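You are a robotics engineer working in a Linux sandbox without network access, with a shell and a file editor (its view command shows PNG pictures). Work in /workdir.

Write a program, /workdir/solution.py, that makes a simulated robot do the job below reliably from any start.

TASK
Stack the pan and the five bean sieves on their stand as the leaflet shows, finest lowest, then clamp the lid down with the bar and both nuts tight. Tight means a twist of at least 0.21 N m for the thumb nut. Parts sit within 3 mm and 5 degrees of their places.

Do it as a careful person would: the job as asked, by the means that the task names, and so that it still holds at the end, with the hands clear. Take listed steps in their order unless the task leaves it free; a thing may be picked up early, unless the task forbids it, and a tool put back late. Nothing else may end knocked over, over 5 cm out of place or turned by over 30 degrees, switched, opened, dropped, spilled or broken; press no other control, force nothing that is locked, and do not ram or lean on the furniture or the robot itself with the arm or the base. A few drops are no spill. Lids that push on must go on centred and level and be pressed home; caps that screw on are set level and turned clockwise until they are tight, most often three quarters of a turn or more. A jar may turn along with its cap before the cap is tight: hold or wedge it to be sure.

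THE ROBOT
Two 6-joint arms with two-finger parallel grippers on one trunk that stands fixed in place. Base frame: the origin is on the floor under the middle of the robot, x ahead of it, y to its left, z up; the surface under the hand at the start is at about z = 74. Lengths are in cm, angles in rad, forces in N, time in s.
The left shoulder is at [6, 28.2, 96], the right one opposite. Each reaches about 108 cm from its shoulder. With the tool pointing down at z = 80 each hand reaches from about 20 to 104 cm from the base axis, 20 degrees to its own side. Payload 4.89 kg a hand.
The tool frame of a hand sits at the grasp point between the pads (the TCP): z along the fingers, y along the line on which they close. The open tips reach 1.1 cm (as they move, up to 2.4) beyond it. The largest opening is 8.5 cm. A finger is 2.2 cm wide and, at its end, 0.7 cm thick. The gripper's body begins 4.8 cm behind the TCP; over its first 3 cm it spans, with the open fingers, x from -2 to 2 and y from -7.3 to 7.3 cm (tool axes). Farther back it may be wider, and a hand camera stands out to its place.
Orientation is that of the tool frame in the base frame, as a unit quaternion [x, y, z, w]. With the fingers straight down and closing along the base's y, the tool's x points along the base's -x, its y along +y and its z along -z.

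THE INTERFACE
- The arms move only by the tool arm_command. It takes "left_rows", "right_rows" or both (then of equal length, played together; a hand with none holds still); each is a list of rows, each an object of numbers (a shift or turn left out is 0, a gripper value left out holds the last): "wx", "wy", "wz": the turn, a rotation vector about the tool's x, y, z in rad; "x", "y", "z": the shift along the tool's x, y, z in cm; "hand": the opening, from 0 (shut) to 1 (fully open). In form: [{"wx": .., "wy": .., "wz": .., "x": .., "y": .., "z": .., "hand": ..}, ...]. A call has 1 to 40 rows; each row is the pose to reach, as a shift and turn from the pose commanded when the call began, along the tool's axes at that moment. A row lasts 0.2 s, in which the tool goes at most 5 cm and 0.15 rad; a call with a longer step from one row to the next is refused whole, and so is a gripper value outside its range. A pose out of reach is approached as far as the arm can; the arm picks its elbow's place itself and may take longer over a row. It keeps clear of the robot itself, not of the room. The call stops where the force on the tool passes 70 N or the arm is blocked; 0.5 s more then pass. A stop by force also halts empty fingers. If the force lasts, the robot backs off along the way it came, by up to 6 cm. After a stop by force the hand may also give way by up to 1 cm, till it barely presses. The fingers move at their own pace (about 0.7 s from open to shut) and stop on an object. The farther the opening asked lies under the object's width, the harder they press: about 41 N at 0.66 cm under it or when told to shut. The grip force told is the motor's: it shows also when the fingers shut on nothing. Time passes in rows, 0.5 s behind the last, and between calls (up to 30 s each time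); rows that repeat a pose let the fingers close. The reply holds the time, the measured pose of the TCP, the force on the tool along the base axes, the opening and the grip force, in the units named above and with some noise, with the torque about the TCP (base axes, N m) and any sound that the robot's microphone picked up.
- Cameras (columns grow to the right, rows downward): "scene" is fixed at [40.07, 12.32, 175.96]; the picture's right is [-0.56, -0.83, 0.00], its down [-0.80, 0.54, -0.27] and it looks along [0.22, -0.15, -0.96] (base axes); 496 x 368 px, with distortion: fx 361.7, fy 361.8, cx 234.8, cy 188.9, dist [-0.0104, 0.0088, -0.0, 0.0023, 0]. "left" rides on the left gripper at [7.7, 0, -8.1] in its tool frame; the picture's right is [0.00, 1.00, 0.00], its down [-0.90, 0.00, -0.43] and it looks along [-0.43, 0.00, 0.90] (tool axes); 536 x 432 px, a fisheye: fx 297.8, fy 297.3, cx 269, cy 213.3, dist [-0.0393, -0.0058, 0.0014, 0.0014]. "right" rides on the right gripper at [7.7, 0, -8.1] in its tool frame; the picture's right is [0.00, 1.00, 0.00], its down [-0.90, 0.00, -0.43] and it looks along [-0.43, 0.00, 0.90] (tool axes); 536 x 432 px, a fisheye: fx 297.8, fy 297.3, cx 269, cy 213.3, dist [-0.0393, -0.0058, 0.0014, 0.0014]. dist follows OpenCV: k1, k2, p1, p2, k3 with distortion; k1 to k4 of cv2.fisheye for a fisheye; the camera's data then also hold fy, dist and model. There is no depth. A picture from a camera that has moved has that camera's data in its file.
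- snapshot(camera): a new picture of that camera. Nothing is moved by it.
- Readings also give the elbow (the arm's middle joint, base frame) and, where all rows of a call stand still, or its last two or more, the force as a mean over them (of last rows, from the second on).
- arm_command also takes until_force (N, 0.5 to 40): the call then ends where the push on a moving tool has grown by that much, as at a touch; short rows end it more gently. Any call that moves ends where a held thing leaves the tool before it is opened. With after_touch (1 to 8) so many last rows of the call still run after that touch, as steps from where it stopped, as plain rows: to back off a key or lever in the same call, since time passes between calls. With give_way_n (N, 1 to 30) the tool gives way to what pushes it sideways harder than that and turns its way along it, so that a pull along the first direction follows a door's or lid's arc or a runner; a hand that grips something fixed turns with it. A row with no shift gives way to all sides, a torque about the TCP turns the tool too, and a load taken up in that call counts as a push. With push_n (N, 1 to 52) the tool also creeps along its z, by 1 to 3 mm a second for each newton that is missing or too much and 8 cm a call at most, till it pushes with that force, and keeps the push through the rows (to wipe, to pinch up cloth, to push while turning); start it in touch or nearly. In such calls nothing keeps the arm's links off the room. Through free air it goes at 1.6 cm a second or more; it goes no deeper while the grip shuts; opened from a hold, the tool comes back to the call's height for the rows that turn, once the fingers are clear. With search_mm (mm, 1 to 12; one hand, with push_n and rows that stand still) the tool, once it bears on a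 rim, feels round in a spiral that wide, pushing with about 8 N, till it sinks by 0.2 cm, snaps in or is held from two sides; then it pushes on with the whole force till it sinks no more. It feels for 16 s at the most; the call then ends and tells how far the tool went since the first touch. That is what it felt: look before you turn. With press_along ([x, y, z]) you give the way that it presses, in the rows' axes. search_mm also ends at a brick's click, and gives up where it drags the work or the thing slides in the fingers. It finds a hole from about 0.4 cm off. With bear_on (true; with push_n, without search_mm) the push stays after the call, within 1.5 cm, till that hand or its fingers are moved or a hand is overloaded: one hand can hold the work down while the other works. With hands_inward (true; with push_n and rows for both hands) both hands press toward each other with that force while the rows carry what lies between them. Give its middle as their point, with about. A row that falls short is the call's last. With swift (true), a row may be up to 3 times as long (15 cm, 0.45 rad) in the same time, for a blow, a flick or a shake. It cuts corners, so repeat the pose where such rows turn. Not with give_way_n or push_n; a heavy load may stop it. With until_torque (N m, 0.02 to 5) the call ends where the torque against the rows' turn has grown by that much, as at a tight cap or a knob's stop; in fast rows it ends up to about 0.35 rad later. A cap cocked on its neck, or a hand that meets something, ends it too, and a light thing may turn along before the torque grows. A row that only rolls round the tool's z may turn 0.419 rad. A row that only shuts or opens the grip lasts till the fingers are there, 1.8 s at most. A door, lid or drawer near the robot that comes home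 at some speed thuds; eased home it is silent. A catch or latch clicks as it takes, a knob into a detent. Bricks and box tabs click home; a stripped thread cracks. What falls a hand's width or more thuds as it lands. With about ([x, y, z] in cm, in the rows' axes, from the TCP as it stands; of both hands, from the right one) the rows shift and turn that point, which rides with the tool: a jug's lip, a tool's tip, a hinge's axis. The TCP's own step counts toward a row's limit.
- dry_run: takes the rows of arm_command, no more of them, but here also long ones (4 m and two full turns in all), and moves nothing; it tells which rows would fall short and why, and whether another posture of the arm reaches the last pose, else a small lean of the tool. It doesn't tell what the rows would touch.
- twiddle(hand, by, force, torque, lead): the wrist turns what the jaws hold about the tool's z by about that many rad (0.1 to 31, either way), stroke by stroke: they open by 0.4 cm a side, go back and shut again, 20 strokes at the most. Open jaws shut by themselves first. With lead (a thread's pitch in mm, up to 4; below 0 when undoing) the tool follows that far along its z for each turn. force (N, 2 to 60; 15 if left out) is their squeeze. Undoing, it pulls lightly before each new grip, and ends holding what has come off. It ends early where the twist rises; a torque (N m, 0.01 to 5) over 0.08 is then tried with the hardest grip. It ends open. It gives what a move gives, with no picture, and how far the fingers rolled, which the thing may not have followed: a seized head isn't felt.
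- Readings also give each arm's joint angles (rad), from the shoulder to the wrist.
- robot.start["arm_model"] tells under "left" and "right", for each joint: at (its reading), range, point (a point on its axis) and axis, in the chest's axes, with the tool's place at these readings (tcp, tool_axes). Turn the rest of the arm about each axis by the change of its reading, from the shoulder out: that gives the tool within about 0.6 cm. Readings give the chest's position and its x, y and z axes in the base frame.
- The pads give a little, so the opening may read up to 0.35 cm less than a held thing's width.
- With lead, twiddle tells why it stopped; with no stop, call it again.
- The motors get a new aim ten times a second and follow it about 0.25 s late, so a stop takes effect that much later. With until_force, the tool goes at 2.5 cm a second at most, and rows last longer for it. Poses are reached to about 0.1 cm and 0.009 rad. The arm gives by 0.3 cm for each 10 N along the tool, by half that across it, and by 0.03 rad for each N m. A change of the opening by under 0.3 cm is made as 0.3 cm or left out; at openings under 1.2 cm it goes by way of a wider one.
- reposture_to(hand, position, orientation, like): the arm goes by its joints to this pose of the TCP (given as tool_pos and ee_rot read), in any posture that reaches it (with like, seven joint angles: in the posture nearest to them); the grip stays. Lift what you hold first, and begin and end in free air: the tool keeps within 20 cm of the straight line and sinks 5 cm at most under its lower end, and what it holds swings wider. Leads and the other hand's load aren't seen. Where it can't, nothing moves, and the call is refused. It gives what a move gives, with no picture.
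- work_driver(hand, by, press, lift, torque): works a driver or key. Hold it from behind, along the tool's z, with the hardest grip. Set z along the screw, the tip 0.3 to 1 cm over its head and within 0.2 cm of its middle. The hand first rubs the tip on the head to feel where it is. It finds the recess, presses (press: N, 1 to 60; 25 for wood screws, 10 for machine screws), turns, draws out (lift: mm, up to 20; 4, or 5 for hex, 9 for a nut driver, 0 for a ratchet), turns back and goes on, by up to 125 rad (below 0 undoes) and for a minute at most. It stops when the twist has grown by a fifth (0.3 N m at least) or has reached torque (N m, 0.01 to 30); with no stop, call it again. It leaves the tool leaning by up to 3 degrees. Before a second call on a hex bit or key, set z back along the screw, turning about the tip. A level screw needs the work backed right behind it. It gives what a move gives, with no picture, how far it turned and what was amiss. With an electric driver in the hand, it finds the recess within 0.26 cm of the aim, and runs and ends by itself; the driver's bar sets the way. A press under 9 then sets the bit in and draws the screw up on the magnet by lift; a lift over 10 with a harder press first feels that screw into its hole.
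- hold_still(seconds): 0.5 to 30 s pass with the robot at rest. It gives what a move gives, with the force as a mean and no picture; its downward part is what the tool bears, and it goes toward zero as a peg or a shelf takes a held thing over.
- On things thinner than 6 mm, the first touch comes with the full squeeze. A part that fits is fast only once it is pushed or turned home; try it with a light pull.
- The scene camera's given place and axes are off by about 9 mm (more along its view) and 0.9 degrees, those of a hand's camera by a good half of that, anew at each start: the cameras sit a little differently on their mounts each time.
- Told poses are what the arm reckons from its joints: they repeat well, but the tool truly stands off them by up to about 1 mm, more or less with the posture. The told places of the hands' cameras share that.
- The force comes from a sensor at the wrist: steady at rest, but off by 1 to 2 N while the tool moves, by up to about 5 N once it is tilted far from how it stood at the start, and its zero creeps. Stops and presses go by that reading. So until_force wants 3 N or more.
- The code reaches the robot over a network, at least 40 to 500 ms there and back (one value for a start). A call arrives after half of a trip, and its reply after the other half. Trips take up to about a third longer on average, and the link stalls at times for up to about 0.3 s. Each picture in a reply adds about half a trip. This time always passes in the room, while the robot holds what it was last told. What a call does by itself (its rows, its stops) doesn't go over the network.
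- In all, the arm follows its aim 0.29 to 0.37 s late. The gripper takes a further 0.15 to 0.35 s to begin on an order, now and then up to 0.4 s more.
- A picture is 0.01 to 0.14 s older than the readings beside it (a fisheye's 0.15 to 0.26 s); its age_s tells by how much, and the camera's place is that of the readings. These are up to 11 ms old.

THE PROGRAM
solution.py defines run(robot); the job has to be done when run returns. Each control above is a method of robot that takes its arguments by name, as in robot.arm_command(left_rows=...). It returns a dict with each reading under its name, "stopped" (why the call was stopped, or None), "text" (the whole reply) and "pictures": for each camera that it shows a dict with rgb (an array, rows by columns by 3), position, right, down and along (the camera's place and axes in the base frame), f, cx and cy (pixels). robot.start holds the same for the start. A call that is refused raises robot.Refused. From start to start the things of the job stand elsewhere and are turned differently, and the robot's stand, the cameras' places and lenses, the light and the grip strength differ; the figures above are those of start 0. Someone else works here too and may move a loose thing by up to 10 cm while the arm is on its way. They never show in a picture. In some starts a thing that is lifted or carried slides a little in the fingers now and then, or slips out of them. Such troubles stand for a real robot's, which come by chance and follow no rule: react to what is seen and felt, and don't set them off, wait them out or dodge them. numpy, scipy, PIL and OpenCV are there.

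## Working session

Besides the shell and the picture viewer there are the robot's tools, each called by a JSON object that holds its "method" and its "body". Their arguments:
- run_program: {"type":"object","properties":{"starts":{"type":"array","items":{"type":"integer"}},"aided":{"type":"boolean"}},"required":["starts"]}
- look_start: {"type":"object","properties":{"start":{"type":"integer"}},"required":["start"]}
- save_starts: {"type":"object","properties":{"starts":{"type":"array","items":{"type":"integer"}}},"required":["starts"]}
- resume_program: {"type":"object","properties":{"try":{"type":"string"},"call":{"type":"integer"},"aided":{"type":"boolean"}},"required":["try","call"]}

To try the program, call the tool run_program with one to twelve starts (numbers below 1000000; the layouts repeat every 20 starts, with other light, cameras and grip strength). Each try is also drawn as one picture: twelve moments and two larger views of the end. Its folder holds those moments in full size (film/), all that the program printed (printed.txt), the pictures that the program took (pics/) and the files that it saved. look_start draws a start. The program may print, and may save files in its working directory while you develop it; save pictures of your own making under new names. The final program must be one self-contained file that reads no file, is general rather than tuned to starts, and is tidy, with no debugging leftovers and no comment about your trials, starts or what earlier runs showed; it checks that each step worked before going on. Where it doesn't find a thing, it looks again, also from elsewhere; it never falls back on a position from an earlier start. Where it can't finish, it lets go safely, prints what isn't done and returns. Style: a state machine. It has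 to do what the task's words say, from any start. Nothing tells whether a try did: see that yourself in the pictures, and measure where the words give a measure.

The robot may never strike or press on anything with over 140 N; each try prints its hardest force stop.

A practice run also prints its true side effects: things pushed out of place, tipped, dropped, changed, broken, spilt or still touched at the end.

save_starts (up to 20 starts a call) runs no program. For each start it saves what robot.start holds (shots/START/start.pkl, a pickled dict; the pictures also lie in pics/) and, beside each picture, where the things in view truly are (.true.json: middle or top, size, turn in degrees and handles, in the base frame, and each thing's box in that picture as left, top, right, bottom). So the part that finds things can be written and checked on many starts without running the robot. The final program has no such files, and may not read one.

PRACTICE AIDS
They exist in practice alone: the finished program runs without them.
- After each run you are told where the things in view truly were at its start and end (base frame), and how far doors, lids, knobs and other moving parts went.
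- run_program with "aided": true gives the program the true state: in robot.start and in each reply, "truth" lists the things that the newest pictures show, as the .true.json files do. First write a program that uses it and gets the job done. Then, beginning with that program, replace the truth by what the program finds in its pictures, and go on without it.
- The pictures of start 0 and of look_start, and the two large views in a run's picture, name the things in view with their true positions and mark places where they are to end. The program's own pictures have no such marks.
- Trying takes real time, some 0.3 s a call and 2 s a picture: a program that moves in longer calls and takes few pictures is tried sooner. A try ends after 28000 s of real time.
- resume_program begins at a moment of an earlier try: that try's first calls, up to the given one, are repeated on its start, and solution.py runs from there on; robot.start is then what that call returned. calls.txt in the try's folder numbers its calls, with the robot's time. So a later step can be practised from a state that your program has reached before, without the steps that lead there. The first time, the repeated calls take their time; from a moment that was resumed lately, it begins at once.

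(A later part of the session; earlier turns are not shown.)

{"method": "run_program", "body": {"starts": [1023,1024,1026,1027,1029,1030,1034,1039], "aided": true}}

```text
start 1023: the program ran to its end; ended at 979 s after 584 calls; force stops 0; side effects: sv was dropped, not set down; sv nut0 was dropped, not set down; sv pan was dropped, not set down; sv bar was dropped, not set down; sv was dropped, not set down; picture: runs/020_start1023/film.png
truly, at the start (base frame, cm): sieve stand middle [64.8, -6.4, 85.1], turned -88.0 degrees; silver catch pan middle [77.5, -23.5, 75.8], turned 90.0 degrees; blue sieve middle [63.2, 24.9, 75.8], turned -155.0 degrees; green sieve middle [60.3, -39.4, 75.8], turned -105.0 degrees; yellow sieve middle [77.5, 20.0, 75.8], turned -90.0 degrees; orange sieve middle [78.5, 6.5, 75.8], turned -90.0 degrees; red sieve middle [58.7, 10.9, 75.8], turned -89.0 degrees; sieve lid middle [78.5, -9.5, 75.7], turned 90.0 degrees; black clamp bar middle [47.8, -5.6, 74.6], turned -53.0 degrees; thumb nut middle [59.6, -21.5, 74.8], turned -17.0 degrees; thumb nut middle [64.6, -28.6, 74.8], turned -173.0 degrees; cork stopper middle [60.5, 35.0, 75.1], turned 90.0 degrees; cork stopper middle [67.3, 35.0, 75.1], turned 90.0 degrees; cork stopper middle [60.5, 41.8, 75.1], turned 90.0 degrees; cork stopper middle [67.3, 41.8, 75.1], turned 90.0 degrees; cork stopper middle [74.1, 35.0, 75.1], turned 90.0 degrees
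truly, at the end (base frame, cm): sieve stand middle [64.8, -6.4, 85.1], turned -88.0 degrees; silver catch pan middle [64.8, -6.4, 77.8], turned 154.0 degrees; blue sieve middle [64.8, -6.4, 80.6], turned 175.0 degrees; green sieve middle [64.8, -6.4, 83.4], turned -59.0 degrees; yellow sieve middle [64.7, -6.4, 86.2], turned 130.0 degrees; orange sieve middle [64.8, -6.4, 89.0], turned -58.0 degrees; red sieve middle [64.8, -6.4, 91.8], turned -105.0 degrees; sieve lid middle [64.8, -6.4, 94.5], turned 112.0 degrees; black clamp bar middle [64.8, -6.4, 94.6], turned -88.0 degrees; thumb nut middle [54.1, -58.2, 74.8], turned 87.0 degrees; thumb nut middle [64.6, -28.6, 74.8], turned -173.0 degrees; cork stopper middle [60.5, 41.8, 75.1], turned 90.0 degrees; cork stopper middle [60.5, 35.0, 75.1], turned 90.0 degrees; cork stopper middle [67.3, 41.8, 75.1], turned 90.0 degrees; cork stopper middle [67.3, 35.0, 75.1], turned 90.0 degrees

first nut: no hand can get at it
== recover first nut right t 932.4 call 557
== locate first nut right t 937.5 call 559
        way up (53.93 -58.26 74.00 t 0.0 0.0 y 0.0) 1.00 26 24 16 7 1 5 11 21 19 20 9 2 12 8 9 10 16 16
        way up (93.41 -18.91 74.00 t 0.0 0.0 y 95.1) 1.00 -6 -5 -5 -6 -5 -5 -1 -6 -6 -5 -3 -2 -10 -11 -9 -8 -6 -6
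      find first nut 0.75 (53.93 -58.26 74.00 t 0.0 0.0 y 0.0)
== approach first nut right t 941.1 call 562
first nut: no hand can get at it
== recover first nut right t 941.1 call 562
== locate first nut right t 945.0 call 564
        way up (53.97 -58.32 74.00 t 0.0 0.0 y 0.0) 1.00 27 36 18 4 0 8 22 24 24 18 9 3 17 20 10 15 6 12
        way up (93.44 -19.00 74.00 t 0.0 0.0 y 91.9) 1.00 -8 -6 -7 -5 -4 -2 -1 -5 -6 -6 -4 -13 -10 -7 -8 -10 -5 -5
      find first nut 0.73 (53.97 -58.32 75.60 t 0.0 0.0 y 180.0)
== approach first nut right t 948.0 call 567
first nut: no hand can get at it
== recover first nut right t 948.0 call 567
== locate first nut right t 953.0 call 569
        way up (54.01 -58.32 74.00 t 0.0 0.0 y 0.0) 1.00 26 36 15 8 2 9 14 13 18 17 11 6 9 9 7 6 12 13
        way up (93.41 -18.97 74.00 t 0.0 0.0 y 91.8) 1.00 -7 -5 -7 -6 -5 -5 -1 -5 -5 -5 -3 -12 -11 -13 -6 -8 -6 -8
      find first nut 0.73 (54.01 -58.32 75.60 t 0.0 0.0 y 180.0)
== approach first nut right t 956.0 call 572
first nut: no hand can get at it
== recover first nut right t 956.0 call 572
== locate first nut right t 961.4 call 574
        way up (54.02 -58.30 74.00 t 0.0 0.0 y 0.0) 1.00 27 30 14 10 -3 10 7 16 19 22 11 1 13 9 12 6 8 14
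        way up (93.42 -18.95 74.00 t 0.0 0.0 y 93.4) 1.00 -7 -5 -5 -5 -4 -4 -3 -13 -13 -5 -4 -4 -12 -7 -6 -9 -9 -7
      find first nut 0.68 (54.02 -58.30 75.60 t 0.0 0.0 y 180.0)
== approach first nut right t 963.8 call 577
first nut: no hand can get at it
== recover first nut right t 963.8 call 577
== locate first nut right t 969.3 call 579
        way up (54.01 -58.30 74.00 t 0.0 0.0 y 0.0) 1.00 23 36 13 9 7 4 12 21 22 19 13 2 15 7 9 9 10 12
        way up (93.35 -18.96 74.00 t 0.0 0.0 y 93.8) 1.00 -7 -10 -6 -6 -6 -5 -2 -9 -8 -5 -4 -11 -11 -8 -9 -12 -7 -8
      find first nut 0.74 (54.01 -58.30 75.60 t 0.0 0.0 y 180.0)
== approach first nut right t 972.3 call 582
first nut: no hand can get at it
== give_up first nut right t 972.3 call 582
== finish first nut right t 977.0 call 583
Not done: the first nut is not in place; the second nut is not in place.
robot time 978.6 calls 584 real 1383 wall 03:25:06 cpu 152.9

start 1024: the program ran to its end; ended at 1168 s after 633 calls; force stops 0; side effects: sv was dropped, not set down; sv bar was dropped, not set down; sv pan was dropped, not set down; sv lid was dropped, not set down; sv nut1 was dropped, not set down; sv was dropped, not set down; picture: runs/020_start1024/film.png
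truly, at the start (base frame, cm): sieve stand middle [63.4, -0.5, 85.1], turned -97.0 degrees; silver catch pan middle [70.4, -24.1, 75.8], turned 98.0 degrees; blue sieve middle [63.9, 23.8, 75.8], turned -80.0 degrees; green sieve middle [73.4, -41.4, 75.8], turned 24.0 degrees; yellow sieve middle [77.3, 24.1, 75.8], turned 177.0 degrees; orange sieve middle [78.5, 6.5, 75.8], turned -90.0 degrees; red sieve middle [38.2, 11.2, 75.8], turned -153.0 degrees; sieve lid middle [78.5, -9.5, 75.7], turned 90.0 degrees; black clamp bar middle [42.5, -10.3, 74.6], turned 90.0 degrees; thumb nut middle [53.9, -31.0, 74.8], turned 43.0 degrees; thumb nut middle [60.3, -20.6, 74.8], turned 111.0 degrees; cork stopper middle [67.3, 41.8, 75.1], turned 90.0 degrees; cork stopper middle [60.5, 41.8, 75.1], turned 90.0 degrees; cork stopper middle [67.3, 35.0, 75.1], turned 90.0 degrees; cork stopper middle [60.5, 35.0, 75.1], turned 90.0 degrees; cork stopper middle [74.1, 41.8, 75.1], turned 90.0 degrees
truly, at the end (base frame, cm): sieve stand middle [63.4, -0.5, 85.1], turned -97.0 degrees; silver catch pan middle [63.5, -0.5, 77.8], turned 135.0 degrees; blue sieve middle [63.5, -0.5, 80.6], turned -119.0 degrees; green sieve middle [63.6, -0.5, 83.4], turned 66.0 degrees; yellow sieve middle [63.6, -0.5, 86.2], turned 141.0 degrees; orange sieve middle [63.5, -0.4, 89.0], turned -143.0 degrees; red sieve middle [63.4, -0.4, 91.8], turned -147.0 degrees; sieve lid middle [63.5, -0.5, 94.5], turned 102.0 degrees; black clamp bar middle [63.4, -0.6, 94.6], turned 82.0 degrees; thumb nut middle [53.9, -31.0, 74.8], turned 43.0 degrees; thumb nut middle [70.9, -23.9, 75.5], turned -90.0 degrees; cork stopper middle [60.5, 41.8, 75.1], turned 90.0 degrees; cork stopper middle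 [60.5, 35.0, 75.1], turned 90.0 degrees; cork stopper middle [67.3, 41.8, 75.1], turned 90.0 degrees; cork stopper middle [67.3, 35.0, 75.1], turned 90.0 degrees
d first nut 0.78 (70.25 -23.92 75.46 t 57.3 1.1 y 1.1)
        way up (71.05 -24.53 74.00 t 0.0 0.0 y -179.3) 1.00 2 4 7 5 -1 -2 3 2 -3 6 8 7 -1 2 2 -4 -1 5
        way up (78.87 -19.94 74.00 t 0.0 0.0 y -44.9) 0.30 -11 -15 -13 -10 -10 -14 -14 -13 -9 -10 -8 -10 -10 -9 -10 -6 -4 -5
      find first nut 0.40 None
        way up (71.85 30.26 74.00 t 0.0 0.0 y 41.5) 0.20 -12 -3 -3 -3 -3 -8 -9 -3 -8 -7 -4 -3 -9 -8 -8 -10 -7 -7
        way up (71.28 -23.94 74.00 t 0.0 0.0 y -1.1) 1.00 13 16 29 28 12 15 3 2 5 9 11 10 6 5 3 15 10 28
      find first nut 0.68 (70.28 -23.92 75.46 t 57.3 -1.1 y -1.1)
        way up (71.09 -24.51 74.00 t 0.0 0.0 y 179.7) 1.00 -2 2 6 5 -1 5 2 -7 2 1 11 10 3 2 6 -3 -3 5
        way up (74.74 -21.74 74.00 t 0.0 0.0 y 178.5) 0.67 -11 -12 -9 -16 -15 -14 -16 -14 -13 -10 -6 -10 -11 -10 -9 -10 -10 -9
      find first nut 0.40 None
        way up (71.30 -23.92 74.00 t 0.0 0.0 y 2.1) 1.00 12 19 33 23 8 8 -3 4 6 13 11 13 4 5 3 8 11 23
        way up (73.13 31.04 74.00 t 0.0 0.0 y 157.0) 0.76 -1 -6 -3 -5 -7 -7 -6 -4 -6 -0 -4 -3 -10 -8 -8 -8 -8 -11
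      find first nut 0.73 (70.31 -23.96 75.46 t 57.3 2.1 y 2.1)
        way up (71.10 -23.86 74.00 t 0.0 0.0 y 178.8) 1.00 9 2 5 4 -5 -2 3 3 -3 7 12 5 -3 1 6 -3 -3 4
        way up (80.47 -21.23 74.00 t 0.0 0.0 y 136.5) 0.63 -9 -14 -13 -16 -12 -12 -14 -12 -8 -12 -10 -10 -10 -10 -10 -11 -12 -8
      find first nut 0.40 None
        way up (72.43 30.44 74.00 t 0.0 0.0 y -159.1) 0.33 -12 -3 -3 -5 -6 -8 -6 -9 -11 -6 -11 -0 -9 -10 -11 -10 -7 -11
        way up (71.24 -23.90 74.00 t 0.0 0.0 y 1.0) 1.00 11 12 29 20 12 3 5 8 7 8 6 10 2 0 10 10 15 23
      find first nut 0.68 (70.24 -23.92 75.46 t 57.3 1.0 y 1.0)
        way up (71.12 -23.85 74.00 t 0.0 0.0 y -177.0) 1.00 4 6 5 3 0 1 2 5 -2 5 17 8 -2 3 2 -4 -4 6
        way up (80.17 -20.86 74.00 t 0.0 0.0 y 115.9) 0.58 -13 -12 -14 -15 -12 -12 -15 -6 -10 -12 -10 -13 -11 -10 -11 -6 -14 -10
      find first nut 0.40 None
        way up (72.48 30.26 74.00 t 0.0 0.0 y -158.5) 0.29 -13 -6 -3 -2 -11 -11 -5 -6 -10 -7 -3 -2 -9 -8 -8 -8 -8 -11
        way up (71.27 -23.91 74.00 t 0.0 0.0 y 2.8) 1.00 11 14 28 22 13 9 2 -2 7 10 6 9 2 3 3 9 14 26
      find first nut 0.67 (70.27 -23.96 75.46 t 57.2 2.8 y 2.8)
first nut: it does not stay where it is seen
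== give_up first nut right t 1161.6 call 631
== finish first nut right t 1164.9 call 632
Not done: the first nut is not in place; the second nut is not in place.
robot time 1167.7 calls 633 real 1586 wall 03:29:01 cpu 191.4

start 1026: the program ran to its end; ended at 1083 s after 582 calls; force stops 0; side effects: sv nut1 was dropped, not set down; sv was dropped, not set down; sv pan was dropped, not set down; sv bar was dropped, not set down; sv was dropped, not set down; sv lid was dropped, not set down; picture: runs/020_start1026/film.png
truly, at the start (base frame, cm): sieve stand middle [69.5, -5.0, 85.1], turned -90.0 degrees; silver catch pan middle [83.1, -23.3, 75.8], turned 93.0 degrees; blue sieve middle [64.6, 25.0, 75.8], turned -90.0 degrees; green sieve middle [69.8, -31.2, 75.8], turned -172.0 degrees; yellow sieve middle [79.3, 23.1, 75.8], turned 174.0 degrees; orange sieve middle [83.1, 7.5, 75.8], turned -90.0 degrees; red sieve middle [63.9, 11.8, 75.8], turned -95.0 degrees; sieve lid middle [83.5, -9.5, 75.7], turned 90.0 degrees; black clamp bar middle [49.0, -2.9, 74.6], turned -13.0 degrees; thumb nut middle [59.6, -31.1, 74.8], turned 92.0 degrees; thumb nut middle [59.5, -38.9, 74.8], turned -150.0 degrees; cork stopper middle [65.5, 35.0, 75.1], turned 90.0 degrees; cork stopper middle [72.3, 35.0, 75.1], turned 90.0 degrees; cork stopper middle [65.5, 41.8, 75.1], turned 90.0 degrees; cork stopper middle [72.3, 41.8, 75.1], turned 90.0 degrees; cork stopper middle [79.1, 35.0, 75.1], turned 90.0 degrees
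truly, at the end (base frame, cm): sieve stand middle [69.5, -5.0, 85.1], turned -90.0 degrees; silver catch pan middle [69.5, -5.0, 77.8], turned 89.0 degrees; blue sieve middle [69.6, -5.0, 80.6], turned 172.0 degrees; green sieve middle [69.6, -5.1, 83.4], turned -127.0 degrees; yellow sieve middle [69.5, -5.0, 86.2], turned 144.0 degrees; orange sieve middle [69.5, -5.0, 89.0], turned -75.0 degrees; red sieve middle [69.4, -5.1, 91.8], turned -108.0 degrees; sieve lid middle [69.5, -5.1, 94.5], turned 95.0 degrees; black clamp bar middle [69.6, -5.0, 94.6], turned 90.0 degrees; thumb nut middle [69.5, 2.6, 96.7], turned -38.0 degrees; thumb nut middle [70.4, -31.2, 75.5], turned 90.0 degrees; cork stopper middle [65.5, 41.8, 75.1], turned 90.0 degrees; cork stopper middle [65.5, 35.0, 75.1], turned 90.0 degrees
 nut 0.75 (69.57 -31.38 75.46 t 57.3 -1.2 y -1.2)
        way up (70.63 -31.34 74.00 t 0.0 0.0 y -0.3) 1.00 9 8 13 6 -4 2 3 -6 0 3 6 5 1 -2 -4 -7 -1 6
        way up (79.19 -26.93 74.00 t 0.0 0.0 y -20.3) 0.35 -12 -9 -10 -12 -12 -15 -14 -12 -10 -10 -10 -10 -8 -10 -9 -8 -9 -6
      find second nut 0.40 None
        way up (70.54 -31.41 74.00 t 0.0 0.0 y -2.2) 1.00 16 24 37 24 8 9 7 5 6 8 9 10 11 5 -2 14 13 28
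        way up (96.41 -19.64 74.00 t 0.0 0.0 y -2.2) 1.00 -13 -7 -0 -8 -7 -4 -7 -13 -12 -6 -4 -5 -6 -12 -13 -7 -4 -5
      find second nut 0.78 (69.54 -31.37 75.46 t 57.3 -2.2 y -2.2)
        way up (70.26 -31.34 74.00 t 0.0 0.0 y 179.0) 1.00 8 8 9 3 -4 1 4 -1 6 7 12 2 4 2 4 -7 -1 1
        way up (79.19 -27.23 74.00 t 0.0 0.0 y -46.6) 0.24 -11 -12 -8 -12 -14 -16 -14 -12 -13 -10 -11 -10 -9 -8 -9 -10 -3 -6
      find second nut 0.40 None
        way up (70.52 -31.41 74.00 t 0.0 0.0 y -1.6) 1.00 10 18 36 28 10 13 7 8 5 14 8 9 9 5 1 6 15 30
        way up (96.60 -18.68 74.00 t 0.0 0.0 y 176.9) 1.00 -13 -7 -1 -6 -7 -5 -7 -13 -10 -8 -1 -1 -13 -13 -13 -9 -4 -2
      find second nut 0.76 (69.52 -31.39 75.46 t 57.3 -1.6 y -1.6)
        way up (70.32 -31.32 74.00 t 0.0 0.0 y -179.6) 1.00 7 8 6 10 -4 2 2 4 2 7 15 1 -0 -0 -3 0 3 1
        way up (79.25 -27.01 74.00 t 0.0 0.0 y -21.4) 0.35 -11 -10 -12 -12 -14 -16 -13 -14 -7 -10 -10 -10 -10 -10 -8 -11 -6 -5
      find second nut 0.40 None
        way up (70.52 -31.41 74.00 t 0.0 0.0 y -1.5) 1.00 14 20 36 24 7 5 5 6 6 15 9 9 10 8 1 8 15 31
        way up (97.02 -19.61 74.00 t 0.0 0.0 y -3.1) 1.00 -13 -7 -1 -10 -7 -4 -4 -13 -12 -6 -6 -2 -4 -13 -13 -5 -6 -5
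      find second nut 0.76 (69.52 -31.39 75.46 t 57.3 -1.5 y -1.5)
        way up (70.59 -31.31 74.00 t 0.0 0.0 y 4.4) 1.00 4 4 8 2 -2 -5 3 0 -1 5 8 6 1 1 -3 -4 -5 1
        way up (78.65 -27.27 74.00 t 0.0 0.0 y 131.6) 0.47 -10 -10 -9 -10 -11 -14 -14 -14 -4 -6 -10 -9 -9 -12 -12 -12 -5 -11
      find second nut 0.40 None
        way up (70.53 -31.37 74.00 t 0.0 0.0 y 1.8) 1.00 12 16 33 24 9 12 4 5 5 7 8 7 11 7 11 9 10 27
        way up (96.57 -18.92 74.00 t 0.0 0.0 y -179.0) 1.00 -13 -6 -4 -5 -7 -8 -8 -13 -7 -6 -4 -5 -4 -13 -13 -6 -5 -5
      find second nut 0.73 (69.53 -31.40 75.46 t 57.3 1.8 y 1.8)
second nut: it does not stay where it is seen
== give_up second nut right t 1076.8 call 580
== finish second nut right t 1080.5 call 581
Not done: the second nut is not in place; the first nut is not tight.
robot time 1083.2 calls 582 real 1506 wall 03:27:09 cpu 150.7

start 1027: the program ran to its end; ended at 971 s after 526 calls; force stops 1, the hardest at 70 N; side effects: sv was dropped, not set down; sv was dropped, not set down; sv nut0 was dropped, not set down; sv nut1 was dropped, not set down; sv pan was dropped, not set down; sv lid was dropped, not set down; picture: runs/020_start1027/film.png
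truly, at the start (base frame, cm): sieve stand middle [58.1, -21.4, 85.1], turned -88.0 degrees; silver catch pan middle [69.2, -46.2, 75.8], turned 55.0 degrees; blue sieve middle [58.8, 3.6, 75.8], turned -99.0 degrees; green sieve middle [49.1, -56.5, 75.8], turned 90.0 degrees; yellow sieve middle [73.8, 9.1, 75.8], turned -97.0 degrees; orange sieve middle [72.3, -6.8, 75.8], turned -93.0 degrees; red sieve middle [34.2, -4.6, 75.8], turned -17.0 degrees; sieve lid middle [72.5, -22.4, 75.7], turned 84.0 degrees; black clamp bar middle [48.0, -22.0, 74.6], turned -90.0 degrees; thumb nut middle [47.6, -6.6, 74.8], turned 113.0 degrees; thumb nut middle [45.5, -36.6, 74.8], turned 74.0 degrees; cork stopper middle [62.3, 20.0, 75.1], turned 90.0 degrees; cork stopper middle [55.5, 20.0, 75.1], turned 90.0 degrees; cork stopper middle [69.1, 20.0, 75.1], turned 90.0 degrees; cork stopper middle [62.3, 26.8, 75.1], turned 90.0 degrees; cork stopper middle [55.5, 26.8, 75.1], turned 90.0 degrees
truly, at the end (base frame, cm): sieve stand middle [58.1, -21.3, 85.1], turned -88.0 degrees; silver catch pan middle [58.1, -21.3, 77.8], turned 92.0 degrees; blue sieve middle [58.1, -21.4, 80.6], turned -112.0 degrees; green sieve middle [58.1, -21.5, 83.4], turned 167.0 degrees; yellow sieve middle [58.1, -21.5, 86.2], turned -36.0 degrees; orange sieve middle [58.2, -21.5, 89.0], turned -20.0 degrees; red sieve middle [58.1, -21.4, 91.8], turned -43.0 degrees; sieve lid middle [58.2, -21.4, 94.5], turned 71.0 degrees; black clamp bar middle [58.1, -21.3, 94.6], turned -88.0 degrees; thumb nut middle [57.9, -13.8, 96.7], turned -43.0 degrees; thumb nut middle [42.2, -15.8, 74.8], turned -40.0 degrees; oak display block middle [59.5, 50.2, 75.6], turned -90.0 degrees;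 cork stopper middle [55.5, 26.8, 75.1], turned 90.0 degrees; cork stopper middle [62.3, 26.8, 75.1], turned 90.0 degrees; clear hood middle [72.5, 52.0, 78.5], turned -90.0 degrees; cork stopper middle [55.5, 20.0, 75.1], turned 90.0 degrees
 no hand can get at it
== recover second nut right t 911.7 call 499
== locate second nut right t 918.5 call 501
        way up (94.33 -6.86 74.00 t 0.0 0.0 y 1.3) 1.00 7 12 22 16 16 11 0 5 10 15 17 17 5 1 15 13 21 22
        way up (99.48 -13.84 74.00 t 0.0 0.0 y 45.0) 1.00 1 16 10 12 19 7 9 8 2 8 8 8 3 -2 12 13 14 16
      find second nut 0.44 (93.33 -6.89 75.46 t 57.3 1.3 y 1.3)
== approach second nut right t 922.1 call 504
second nut: no hand can get at it
== recover second nut right t 922.1 call 504
== locate second nut right t 928.3 call 506
        way up (94.15 -4.78 74.00 t 0.0 0.0 y -3.1) 1.00 5 12 28 16 20 6 8 7 6 14 25 15 11 6 -1 10 18 19
        way up (58.14 27.18 74.00 t 0.0 0.0 y 41.5) 0.58 -8 -10 -5 -12 -1 -10 -10 -10 -10 -6 -1 -11 -1 -12 -13 -11 -7 -5
      find second nut 0.50 (93.15 -4.73 75.46 t 57.2 -3.1 y -3.1)
== approach second nut right t 931.9 call 509
second nut: no hand can get at it
== recover second nut right t 931.9 call 509
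== locate second nut right t 938.3 call 511
        way up (93.95 -5.46 74.00 t 0.0 0.0 y 14.0) 1.00 9 8 26 27 6 4 -4 10 5 11 17 12 0 5 12 10 12 26
        way up (57.82 27.32 74.00 t 0.0 0.0 y 65.1) 0.90 -13 -10 -5 -2 -6 0 -14 -10 -12 -10 -7 -9 -1 -12 -13 -13 -13 -13
      find second nut 0.64 (92.98 -5.71 75.46 t 55.6 13.9 y 14.0)
== approach second nut right t 941.7 call 514
second nut: no hand can get at it
== recover second nut right t 941.7 call 514
== locate second nut right t 947.9 call 516
        way up (94.11 -5.23 74.00 t 0.0 0.0 y -0.6) 1.00 7 14 24 17 17 11 -3 5 8 17 19 14 5 2 -6 11 22 15
        way up (82.64 -37.77 74.00 t 0.0 0.0 y 1.9) 1.00 0 -5 8 -6 -4 -2 -4 -1 -2 -4 -3 5 -0 -3 -10 -8 2 6
      find second nut 0.60 (93.11 -5.22 75.46 t 57.3 -0.6 y -0.6)
== approach second nut right t 951.3 call 519
second nut: no hand can get at it
== recover second nut right t 951.3 call 519
== locate second nut right t 957.4 call 521
        way up (94.66 -5.67 74.00 t 0.0 0.0 y -47.4) 1.00 6 10 22 15 14 14 1 7 9 13 16 16 3 -6 0 12 23 16
        way up (98.60 -11.92 74.00 t 0.0 0.0 y 0.0) 1.00 4 16 10 10 13 13 3 10 7 11 12 7 10 2 6 13 12 12
      find second nut 0.61 (93.99 -4.93 75.46 t 38.8 -42.2 y -47.4)
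== approach second nut right t 960.9 call 524
second nut: no hand can get at it
== give_up second nut right t 960.9 call 524
== finish second nut right t 966.6 call 525
Not done: the second nut is not in place; the first nut is not tight.
robot time 970.5 calls 526 real 1414 wall 03:26:09 cpu 87.1

start 1029: the program ran to its end; ended at 1234 s after 553 calls; force stops 0; side effects: sv was dropped, not set down; sv pan was dropped, not set down; sv lid was dropped, not set down; sv nut0 was dropped, not set down; sv bar was dropped, not set down; sv was dropped, not set down; picture: runs/020_start1029/film.png
truly, at the start (base frame, cm): sieve stand middle [69.5, -5.0, 85.1], turned -90.0 degrees; silver catch pan middle [82.3, -22.8, 75.8], turned 90.0 degrees; blue sieve middle [45.6, 12.9, 75.8], turned 57.0 degrees; green sieve middle [71.9, -37.7, 75.8], turned -179.0 degrees; yellow sieve middle [76.9, 22.0, 75.8], turned -34.0 degrees; orange sieve middle [83.5, 6.5, 75.8], turned -90.0 degrees; red sieve middle [61.7, 12.7, 75.8], turned -97.0 degrees; sieve lid middle [83.5, -9.5, 75.7], turned 90.0 degrees; black clamp bar middle [50.9, -5.5, 74.6], turned 89.0 degrees; thumb nut middle [71.0, -18.6, 74.8], turned 172.0 degrees; thumb nut middle [58.5, -7.4, 74.8], turned -22.0 degrees; cork stopper middle [65.5, 35.0, 75.1], turned 90.0 degrees; cork stopper middle [72.3, 35.0, 75.1], turned 90.0 degrees; cork stopper middle [65.5, 41.8, 75.1], turned 90.0 degrees
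truly, at the end (base frame, cm): sieve stand middle [69.5, -5.0, 85.1], turned -90.0 degrees; silver catch pan middle [69.6, -5.0, 77.8], turned 154.0 degrees; blue sieve middle [69.6, -4.9, 80.6], turned 38.0 degrees; green sieve middle [69.6, -5.0, 83.4], turned -135.0 degrees; yellow sieve middle [69.5, -5.0, 86.2], turned -107.0 degrees; orange sieve middle [69.5, -5.0, 89.0], turned -59.0 degrees; red sieve middle [69.6, -5.0, 91.8], turned -82.0 degrees; sieve lid middle [69.6, -4.9, 94.5], turned 107.0 degrees; black clamp bar middle [69.6, -5.0, 94.6], turned 90.0 degrees; thumb nut middle [69.5, -12.6, 96.7], turned 18.0 degrees; thumb nut middle [69.5, 2.6, 96.7], turned 113.0 degrees; cork stopper middle [65.5, 41.8, 75.1], turned 90.0 degrees; cork stopper middle [65.5, 35.0, 75.1], turned 90.0 degrees
26 t -14.3 0.0 y 179.9)
== turn_over second nut right t 1160.8 call 522
   [525 t=1171.6 stopped in row 12 (right hand): the force on the tool changed by as much as was asked; the]
      laid (81.52 -22.81 77.05 t 27.6 -0.1 y -179.8) (81.49 -22.84 77.04 t 27.5 -0.0 y 180.0) 2.96 [-0.1 -0.9  0.7]
== locate second nut right t 1175.8 call 527
        way up (81.43 -22.89 74.00 t 0.0 0.0 y 0.0) 1.00 39 32 24 22 15 7 8 8 8 11 9 13 7 3 -2 10 14 17
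        way up (72.36 20.79 74.00 t 0.0 0.0 y 0.0) 0.68 -4 -2 -5 -5 -4 -2 -10 -5 -8 -2 -5 -4 -4 -6 -5 -6 -4 -2
      find second nut 0.95 (81.43 -22.89 74.00 t 0.0 0.0 y 0.0)
== approach second nut right t 1180.8 call 530
        way up (81.43 -22.86 74.00 t 0.0 0.0 y 0.0) 1.00 35 16 8 1 9 4 1 1 5 5 0 2 1 4 3 8 8 10
        way up (90.46 -23.07 74.00 t 0.0 0.0 y -2.2) 1.00 -8 1 2 -2 -7 -7 -3 -7 -7 -2 -3 -3 -3 -8 -7 -2 -4 -0
      find second nut 0.89 (81.43 -22.86 74.00 t 0.0 0.0 y 0.0)
      grasp right (81.43 -22.86 76.80 t 0.0 0.0 y -165.0) cost 5.9 moved 0.03 gap 5.13 lift False
== take second nut right t 1187.2 call 533
      grip 2.96 [-0.15 -0.78  0.65] (81.40 -22.82 76.84 t -0.3 0.3 y -164.7)
== lift second nut right t 1196.0 call 536
        way up (81.48 -22.84 74.00 t 0.0 0.0 y 0.0) 0.77 28 8 1 -2 5 8 7 0 1 4 1 5 5 0 0 12 10 7
      in hand second nut (-0.07 -0.06 2.84 t 0.2 0.4 y -164.7) 0.92 | loose (-0.07 -0.07 2.80 t 1.1 0.6 y -164.7) 0.95 
== _sight second nut right t 1200.7 call 539
      in hand second nut (-0.03 -0.09 2.84 t 0.2 0.4 y -164.7) 0.96 | loose (-0.07 -0.09 2.86 t 1.3 0.4 y -164.7) 0.94 
      stand (69.55 -5.09 74.00 t 0.0 0.0 y 90.0) 0.8913043478260869
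      mark rod (69.50 -12.69 96.30 t 0.0 0.0 y 90.0) 0.8709677419354839 off [-0.05 -0.    0.  ]
== lower second nut right t 1206.1 call 542
      in hand second nut (-0.03 -0.04 2.84 t 0.2 0.4 y -164.7) 0.86 | loose (-0.04 -0.03 2.83 t 1.0 0.2 y -164.7) 0.89 
   [547 t=1215.7 stopped in row 8 (right hand): the force on the tool changed by as much as was asked; the ]
      touched True short 0.02 [0.03 0.05] [-0.2  0.2  0.7]
== mount_nut second nut right t 1215.7 call 547
      pushed 2.6 [ 69.52 -12.59  98.72] [ 0.  -0.7  4.5] 0.02
      pull 0.0 [ 0.12 -0.26 -7.29] 2.92
== start_thread second nut right t 1224.6 call 550
== _run_down second nut right t 1224.6 call 550
== finish second nut right t 1228.6 call 552
Not done: the first nut is not tight; the second nut is not tight.
robot time 1233.4 calls 553 real 1631 wall 03:29:14 cpu 129.3

start 1030: the program ran to its end; ended at 800 s after 446 calls; force stops 0; side effects: sv was dropped, not set down; sv was dropped, not set down; sv pan was dropped, not set down; picture: runs/020_start1030/film.png
truly, at the start (base frame, cm): sieve stand middle [60.6, -10.6, 85.1], turned 0.0 degrees; silver catch pan middle [72.6, -40.1, 75.8], turned 91.0 degrees; blue sieve middle [64.0, 6.6, 75.8], turned -101.0 degrees; green sieve middle [55.8, -42.8, 75.8], turned -65.0 degrees; yellow sieve middle [84.2, 14.4, 75.8], turned -89.0 degrees; orange sieve middle [77.9, -0.1, 75.8], turned -91.0 degrees; red sieve middle [42.5, 7.3, 75.8], turned 55.0 degrees; sieve lid middle [77.8, -18.3, 75.7], turned 84.0 degrees; black clamp bar middle [56.5, -27.2, 74.6], turned 179.0 degrees; thumb nut middle [43.7, -5.9, 74.8], turned -26.0 degrees; thumb nut middle [43.3, -13.6, 74.8], turned -59.0 degrees; cork stopper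 middle [60.5, 25.0, 75.1], turned 90.0 degrees; cork stopper middle [60.5, 31.8, 75.1], turned 90.0 degrees; cork stopper middle [67.3, 25.0, 75.1], turned 90.0 degrees; cork stopper middle [67.3, 31.8, 75.1], turned 90.0 degrees; cork stopper middle [74.1, 25.0, 75.1], turned 90.0 degrees
truly, at the end (base frame, cm): sieve stand middle [60.6, -10.6, 85.1], turned 0.0 degrees; silver catch pan middle [60.6, -10.6, 77.8], turned 120.0 degrees; blue sieve middle [60.6, -10.6, 80.6], turned -114.0 degrees; green sieve middle [60.5, -10.6, 83.4], turned -49.0 degrees; yellow sieve middle [60.5, -10.6, 86.2], turned -105.0 degrees; orange sieve middle [60.5, -10.5, 89.0], turned -106.0 degrees; red sieve middle [42.3, 16.9, 75.8], turned -55.0 degrees; sieve lid middle [77.8, -18.3, 75.7], turned 84.0 degrees; black clamp bar middle [56.5, -27.1, 74.6], turned 180.0 degrees; thumb nut middle [43.7, -5.9, 74.8], turned -26.0 degrees; thumb nut middle [43.3, -13.6, 74.8], turned -59.0 degrees; cork stopper middle [60.5, 31.8, 75.1], turned 90.0 degrees; oak display block middle [64.5, 55.2, 75.6], turned -90.0 degrees; cork stopper middle [60.5, 25.0, 75.1], turned 90.0 degrees; cork stopper middle [67.3, 31.8, 75.1], turned 90.0 degrees
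y 0.3) 0.68 0.12
      find red 0.40 None
        propped 0.68 (42.56 16.71 75.03 t -8.7 5.7 y 0.7) 1.00 0.65
      find red 0.67 (42.56 16.71 75.03 t -8.7 5.7 y 0.7)
        propped 0.70 (42.22 16.98 75.84 t -0.6 1.7 y 0.0) 0.93 0.39
        propped 0.24 (46.48 13.58 78.16 t 15.8 -15.8 y 2.4) 0.58 0.12
      find red 0.40 None
        propped 0.69 (42.57 16.71 74.98 t -8.8 5.5 y 0.7) 1.00 0.68
      find red 0.69 (42.57 16.71 74.98 t -8.8 5.5 y 0.7)
red: it does not stay where it is seen
== recover red left t 730.6 call 409
== locate red left t 735.2 call 411
        propped 0.68 (42.59 16.71 75.05 t -8.5 5.3 y 0.6) 1.00 0.67
      find red 0.68 (42.59 16.71 75.05 t -8.5 5.3 y 0.6)
== approach red left t 738.7 call 414
        propped 0.67 (42.25 17.79 74.98 t 0.6 -11.1 y 0.1) 0.93 0.31
        propped 0.25 (32.12 21.64 78.04 t 0.2 -22.3 y 0.1) 0.61 0.12
      find red 0.40 None
        propped 0.69 (42.57 16.79 75.02 t -9.2 -5.1 y -0.7) 1.00 0.67
      find red 0.68 (42.57 16.79 75.02 t -9.2 -5.1 y -0.7)
        propped 0.62 (41.96 17.74 74.95 t 6.6 -8.3 y 0.4) 0.95 0.41
        propped 0.24 (34.52 23.36 78.60 t -32.3 -0.0 y 0.0) 0.65 0.08
      find red 0.40 None
        propped 0.69 (42.58 16.72 74.95 t -8.4 5.1 y 0.6) 1.00 0.68
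      find red 0.69 (42.58 16.72 74.95 t -8.4 5.1 y 0.6)
        propped 0.69 (42.22 17.80 75.01 t 0.8 -11.0 y 0.2) 0.93 0.29
        propped 0.25 (31.56 20.21 79.12 t 22.8 22.9 y -5.4) 0.69 0.08
      find red 0.40 None
        propped 0.69 (42.57 16.72 75.01 t -8.8 5.5 y 0.7) 1.00 0.67
      find red 0.69 (42.57 16.72 75.01 t -8.8 5.5 y 0.7)
        propped 0.70 (42.19 17.85 75.05 t 1.2 -10.8 y 0.2) 0.93 0.29
        propped 0.23 (32.78 20.73 74.98 t 8.0 -8.0 y 0.6) 0.73 0.08
      find red 0.40 None
        propped 0.67 (42.52 16.81 75.08 t -9.3 -5.4 y -0.8) 1.00 0.67
      find red 0.68 (42.52 16.81 75.08 t -9.3 -5.4 y -0.8)
        propped 0.60 (42.21 16.80 75.76 t -1.5 -1.2 y -0.0) 0.93 0.43
        propped 0.24 (45.61 13.29 79.33 t 32.6 0.3 y -0.0) 0.36 0.20
      find red 0.40 None
        propped 0.69 (42.60 16.71 74.98 t -8.8 5.4 y 0.7) 1.00 0.66
      find red 0.68 (42.60 16.71 74.98 t -8.8 5.4 y 0.7)
red: it does not stay where it is seen
== give_up red left t 793.5 call 444
== finish red left t 797.0 call 445
Not done: the red is not in place; the lid is not in place; the bar is not in place; the first nut is not in place; the second nut is not in place.
robot time 799.7 calls 446 real 1025 wall 03:19:40 cpu 117.6

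start 1034: the program ran to its end; ended at 806 s after 467 calls; force stops 0; side effects: sv pan was dropped, not set down; sv lid was dropped, not set down; sv nut1 was dropped, not set down; sv nut0 was dropped, not set down; sv bar was dropped, not set down; sv was dropped, not set down; picture: runs/020_start1034/film.png
truly, at the start (base frame, cm): sieve stand middle [59.7, -13.9, 85.1], turned -91.0 degrees; silver catch pan middle [63.2, -44.6, 75.8], turned 121.0 degrees; blue sieve middle [43.3, 7.6, 75.8], turned 109.0 degrees; green sieve middle [38.2, -36.4, 75.8], turned 177.0 degrees; yellow sieve middle [67.9, 18.5, 75.8], turned -115.0 degrees; orange sieve middle [72.4, 3.7, 75.8], turned -98.0 degrees; red sieve middle [37.3, -11.8, 75.8], turned -174.0 degrees; sieve lid middle [73.5, -14.5, 75.7], turned 90.0 degrees; black clamp bar middle [49.5, -12.8, 74.6], turned -90.0 degrees; thumb nut middle [52.8, -31.3, 74.8], turned -42.0 degrees; thumb nut middle [58.7, 1.5, 74.8], turned -22.0 degrees; cork stopper middle [62.3, 30.0, 75.1], turned 90.0 degrees; cork stopper middle [69.1, 30.0, 75.1], turned 90.0 degrees; cork stopper middle [55.5, 30.0, 75.1], turned 90.0 degrees; cork stopper middle [62.3, 36.8, 75.1], turned 90.0 degrees; cork stopper middle [69.1, 36.8, 75.1], turned 90.0 degrees
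truly, at the end (base frame, cm): sieve stand middle [59.7, -13.9, 85.1], turned -91.0 degrees; silver catch pan middle [59.7, -13.9, 77.8], turned -151.0 degrees; blue sieve middle [59.7, -13.8, 80.6], turned 93.0 degrees; green sieve middle [59.8, -13.8, 83.4], turned -138.0 degrees; yellow sieve middle [59.8, -13.8, 86.2], turned -104.0 degrees; orange sieve middle [59.7, -13.7, 89.0], turned -112.0 degrees; red sieve middle [59.7, -13.8, 91.8], turned 171.0 degrees; sieve lid middle [59.8, -13.8, 94.5], turned 78.0 degrees; black clamp bar middle [59.8, -13.9, 94.6], turned -91.0 degrees; thumb nut middle [59.6, -21.5, 96.7], turned 16.0 degrees; thumb nut middle [59.8, -6.3, 96.7], turned -163.0 degrees; cork stopper middle [55.5, 36.8, 75.1], turned 90.0 degrees; cork stopper middle [55.5, 30.0, 75.1], turned 90.0 degrees; cork stopper middle [62.3, 36.8, 75.1], turned 90.0 degrees; oak display block middle [59.5, 60.2, 75.6], turned -90.0 degrees; cork stopper middle [62.3, 30.0, 75.1], turned 90.0 degrees
y -165.2) 0.97 
== _sight second nut right t 747.8 call 434
DROP second nut from (52.99 -31.29 74.00 t 0.0 0.0 y 0.0) row 7 at [ 53.  -31.3 102.2] stand (59.78 -13.73 74.00 t 0.0 0.0 y 89.3)
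TRUTH [([51.5, -26.2, 74.8], 0), ([59.8, -6.3, 96.7], 0)]
second nut: dropped
== recover second nut right t 757.0 call 439
== locate second nut right t 759.5 call 441
        way up (51.55 -26.28 74.00 t 0.0 0.0 y 0.0) 1.00 39 38 12 9 14 9 15 6 7 9 7 7 5 10 1 8 14 5
        way up (87.11 -24.40 74.00 t 0.0 0.0 y -179.6) 1.00 -10 -10 -7 -0 -2 -5 -13 -11 -11 -9 0 -13 -11 -10 -13 -5 -6 -5
      find second nut 0.80 (51.55 -26.28 74.00 t 0.0 0.0 y 0.0)
== approach second nut right t 762.9 call 444
        way up (51.50 -26.22 74.00 t 0.0 0.0 y 0.0) 1.00 29 16 7 8 12 11 6 2 9 -1 1 9 0 5 4 6 6 5
        way up (52.19 -19.36 74.00 t 0.0 0.0 y 135.7) 0.64 -4 -3 -8 -4 -3 -8 -8 -5 1 -0 -8 -7 -4 -8 -7 -8 -2 -2
      find second nut 0.80 (51.50 -26.22 74.00 t 0.0 0.0 y 0.0)
      grasp right (51.50 -26.22 76.80 t 0.0 0.0 y -120.0) cost 6.8 moved 0.07 gap 1.89 lift False
== take second nut right t 769.3 call 447
      grip 2.92 [0.62 0.21 0.85] (51.52 -26.20 76.75 t -0.5 -0.0 y -120.0)
== lift second nut right t 776.3 call 450
        way up (51.53 -26.19 74.00 t 0.0 0.0 y 0.0) 0.77 28 4 14 11 10 6 2 11 7 -2 2 4 5 3 -0 0 1 -2
      in hand second nut (-0.03 -0.02 2.75 t 0.3 0.4 y -120.0) 0.91 | loose (-0.04 -0.04 2.72 t 2.0 1.1 y -120.0) 0.97 
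== _sight second nut right t 779.8 call 453
      in hand second nut (-0.01 -0.03 2.75 t 0.3 0.4 y -120.0) 0.89 | loose (-0.03 -0.05 2.73 t 1.6 1.2 y -120.0) 0.92 
      stand (59.73 -13.85 74.00 t 0.0 0.0 y 89.1) None
      mark rod (59.60 -21.47 96.30 t 0.0 0.0 y 89.3) 0.8709677419354839 off [-0.09 -0.13  0.  ]
== lower second nut right t 784.3 call 456
      in hand second nut (-0.02 -0.04 2.74 t 0.3 0.4 y -120.0) 0.86 | loose (0.04 -0.05 2.65 t 0.8 0.8 y -120.0) 0.88 
   [461 t=791.5 stopped in row 7 (right hand): the force on the tool changed by as much as was asked; the ]
      touched True short 0.07 [0.03 0.1 ] [0.7 1.3 1.2]
== mount_nut second nut right t 791.5 call 461
      pushed 2.6 [ 59.57 -21.52  98.62] [-2.4 -2.2  5.9] 0.06
      pull 0.0 [-0.49 -1.86 -5.66] 2.89
== start_thread second nut right t 799.3 call 464
== _run_down second nut right t 799.3 call 464
== finish second nut right t 802.8 call 466
Not done: the first nut is not tight; the second nut is not tight.
robot time 806.4 calls 467 real 1095 wall 03:20:47 cpu 68.7

start 1039: the program ran to its end; ended at 1240 s after 590 calls; force stops 0; side effects: sv was dropped, not set down; sv nut0 was dropped, not set down; sv was dropped, not set down; sv nut1 was dropped, not set down; sv pan was dropped, not set down; sv lid was dropped, not set down; picture: runs/020_start1039/film.png
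truly, at the start (base frame, cm): sieve stand middle [64.5, -5.0, 85.1], turned -90.0 degrees; silver catch pan middle [72.5, -26.3, 75.8], turned 83.0 degrees; blue sieve middle [50.8, 25.4, 75.8], turned -87.0 degrees; green sieve middle [56.9, -43.9, 75.8], turned 109.0 degrees; yellow sieve middle [72.2, 24.4, 75.8], turned -75.0 degrees; orange sieve middle [78.4, 5.9, 75.8], turned -90.0 degrees; red sieve middle [48.3, 10.9, 75.8], turned -77.0 degrees; sieve lid middle [78.5, -9.5, 75.7], turned 90.0 degrees; black clamp bar middle [47.2, -5.6, 74.6], turned 44.0 degrees; thumb nut middle [52.8, -19.4, 74.8], turned -43.0 degrees; thumb nut middle [44.5, -17.5, 74.8], turned 80.0 degrees; cork stopper middle [60.5, 35.0, 75.1], turned 90.0 degrees; cork stopper middle [60.5, 41.8, 75.1], turned 90.0 degrees; cork stopper middle [67.3, 35.0, 75.1], turned 90.0 degrees; cork stopper middle [67.3, 41.8, 75.1], turned 90.0 degrees; cork stopper middle [74.1, 35.0, 75.1], turned 90.0 degrees
truly, at the end (base frame, cm): sieve stand middle [64.5, -5.0, 85.1], turned -90.0 degrees; silver catch pan middle [64.4, -5.0, 77.8], turned 115.0 degrees; blue sieve middle [64.5, -5.0, 80.6], turned -167.0 degrees; green sieve middle [64.5, -5.0, 83.4], turned 157.0 degrees; yellow sieve middle [64.5, -5.0, 86.2], turned -104.0 degrees; orange sieve middle [64.5, -5.0, 89.0], turned -112.0 degrees; red sieve middle [64.4, -5.0, 91.8], turned -75.0 degrees; sieve lid middle [64.5, -5.0, 94.5], turned 94.0 degrees; black clamp bar middle [64.5, -5.0, 94.6], turned 90.0 degrees; thumb nut middle [64.5, 2.6, 96.7], turned -163.0 degrees; thumb nut middle [73.2, -26.8, 75.4], turned 90.0 degrees; cork stopper middle [60.5, 41.8, 75.1], turned 90.0 degrees; cork stopper middle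 [60.5, 35.0, 75.1], turned 90.0 degrees; cork stopper middle [67.3, 41.8, 75.1], turned 90.0 degrees; cork stopper middle [67.3, 35.0, 75.1], turned 90.0 degrees
d 0.24 gap 8.21 turn_over (71.76 -27.56 76.43 t 24.1 41.8 y 60.0)
        way up (73.43 -26.70 74.00 t 0.0 0.0 y 178.5) 1.00 12 14 10 6 0 0 11 4 -1 10 17 6 3 7 2 2 1 7
        way up (76.94 -24.69 74.00 t 0.0 0.0 y 0.0) 0.85 -8 -17 -9 -16 -16 -17 -17 -16 -15 -16 -13 -10 -12 -10 -13 -13 -13 -8
      find second nut 0.40 None
        way up (73.43 -26.77 74.00 t 0.0 0.0 y 1.0) 1.00 13 16 37 17 7 8 10 4 6 9 0 9 4 6 -2 8 5 30
        way up (63.83 24.96 74.00 t 0.0 0.0 y -132.8) 0.48 -3 -8 -12 -14 -14 -11 -6 -8 -3 -3 -4 -10 -1 -2 -3 -4 -2 -3
      find second nut 0.78 (72.43 -26.78 75.46 t 57.3 1.0 y 1.0)
        way up (73.43 -26.71 74.00 t 0.0 0.0 y -178.0) 1.00 6 8 4 2 -1 1 8 4 3 10 20 6 1 9 6 -2 -3 0
        way up (77.21 -24.15 74.00 t 0.0 0.0 y -0.4) 0.66 -12 -18 -8 -13 -16 -16 -16 -17 -16 -13 -10 -12 -12 -13 -13 -13 -12 -12
      find second nut 0.40 None
        way up (73.48 -26.74 74.00 t 0.0 0.0 y 3.4) 1.00 18 22 32 26 9 9 3 4 7 9 7 7 9 7 -2 5 4 25
        way up (70.80 28.53 74.00 t 0.0 0.0 y 177.2) 0.15 -4 -4 -3 -2 -2 -12 -9 -8 -14 -14 -2 -2 -2 -7 -5 -8 -8 -8
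      find second nut 0.72 (72.48 -26.80 75.46 t 57.2 3.4 y 3.4)
        way up (73.43 -26.75 74.00 t 0.0 0.0 y -177.9) 1.00 11 12 9 8 1 0 7 5 1 4 19 8 5 6 0 2 0 5
        way up (81.18 -29.54 74.00 t 0.0 0.0 y 48.5) 0.35 -10 -14 -13 -13 -6 -6 -10 -9 -9 -10 -10 -11 -10 -6 -8 -11 -11 -14
      find second nut 0.40 None
        way up (73.45 -26.74 74.00 t 0.0 0.0 y 1.3) 1.00 14 19 39 22 9 18 10 4 9 9 5 12 11 10 7 4 8 25
        way up (70.63 28.31 74.00 t 0.0 0.0 y -157.9) 0.15 -5 -9 -3 -3 -2 -8 -2 -4 -5 -10 -2 -2 -4 -4 -9 -8 -8 -2
      find second nut 0.80 (72.45 -26.76 75.46 t 57.3 1.3 y 1.3)
        way up (73.45 -26.73 74.00 t 0.0 0.0 y -178.0) 1.00 5 10 10 7 0 1 7 1 1 3 17 4 5 4 2 -1 1 1
        way up (77.09 -24.65 74.00 t 0.0 0.0 y -25.7) 0.84 -13 -17 -17 -15 -16 -17 -17 -12 -14 -13 -10 -13 -11 -12 -13 -13 -9 -8
      find second nut 0.40 None
        way up (73.43 -26.74 74.00 t 0.0 0.0 y 0.8) 1.00 12 16 34 21 7 13 17 3 7 10 7 15 6 12 6 11 15 26
        way up (70.76 28.64 74.00 t 0.0 0.0 y 177.2) 0.17 -7 -8 -3 -3 -3 -8 -7 -5 -4 -10 -2 -2 -3 -8 -9 -8 -8 -8
      find second nut 0.74 (72.43 -26.76 75.46 t 57.3 0.8 y 0.8)
second nut: it does not stay where it is seen
== give_up second nut right t 1232.8 call 588
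== finish second nut right t 1236.9 call 589
Not done: the second nut is not in place; the first nut is not tight.
robot time 1239.9 calls 590 real 1646 wall 03:29:29 cpu 155.1
```

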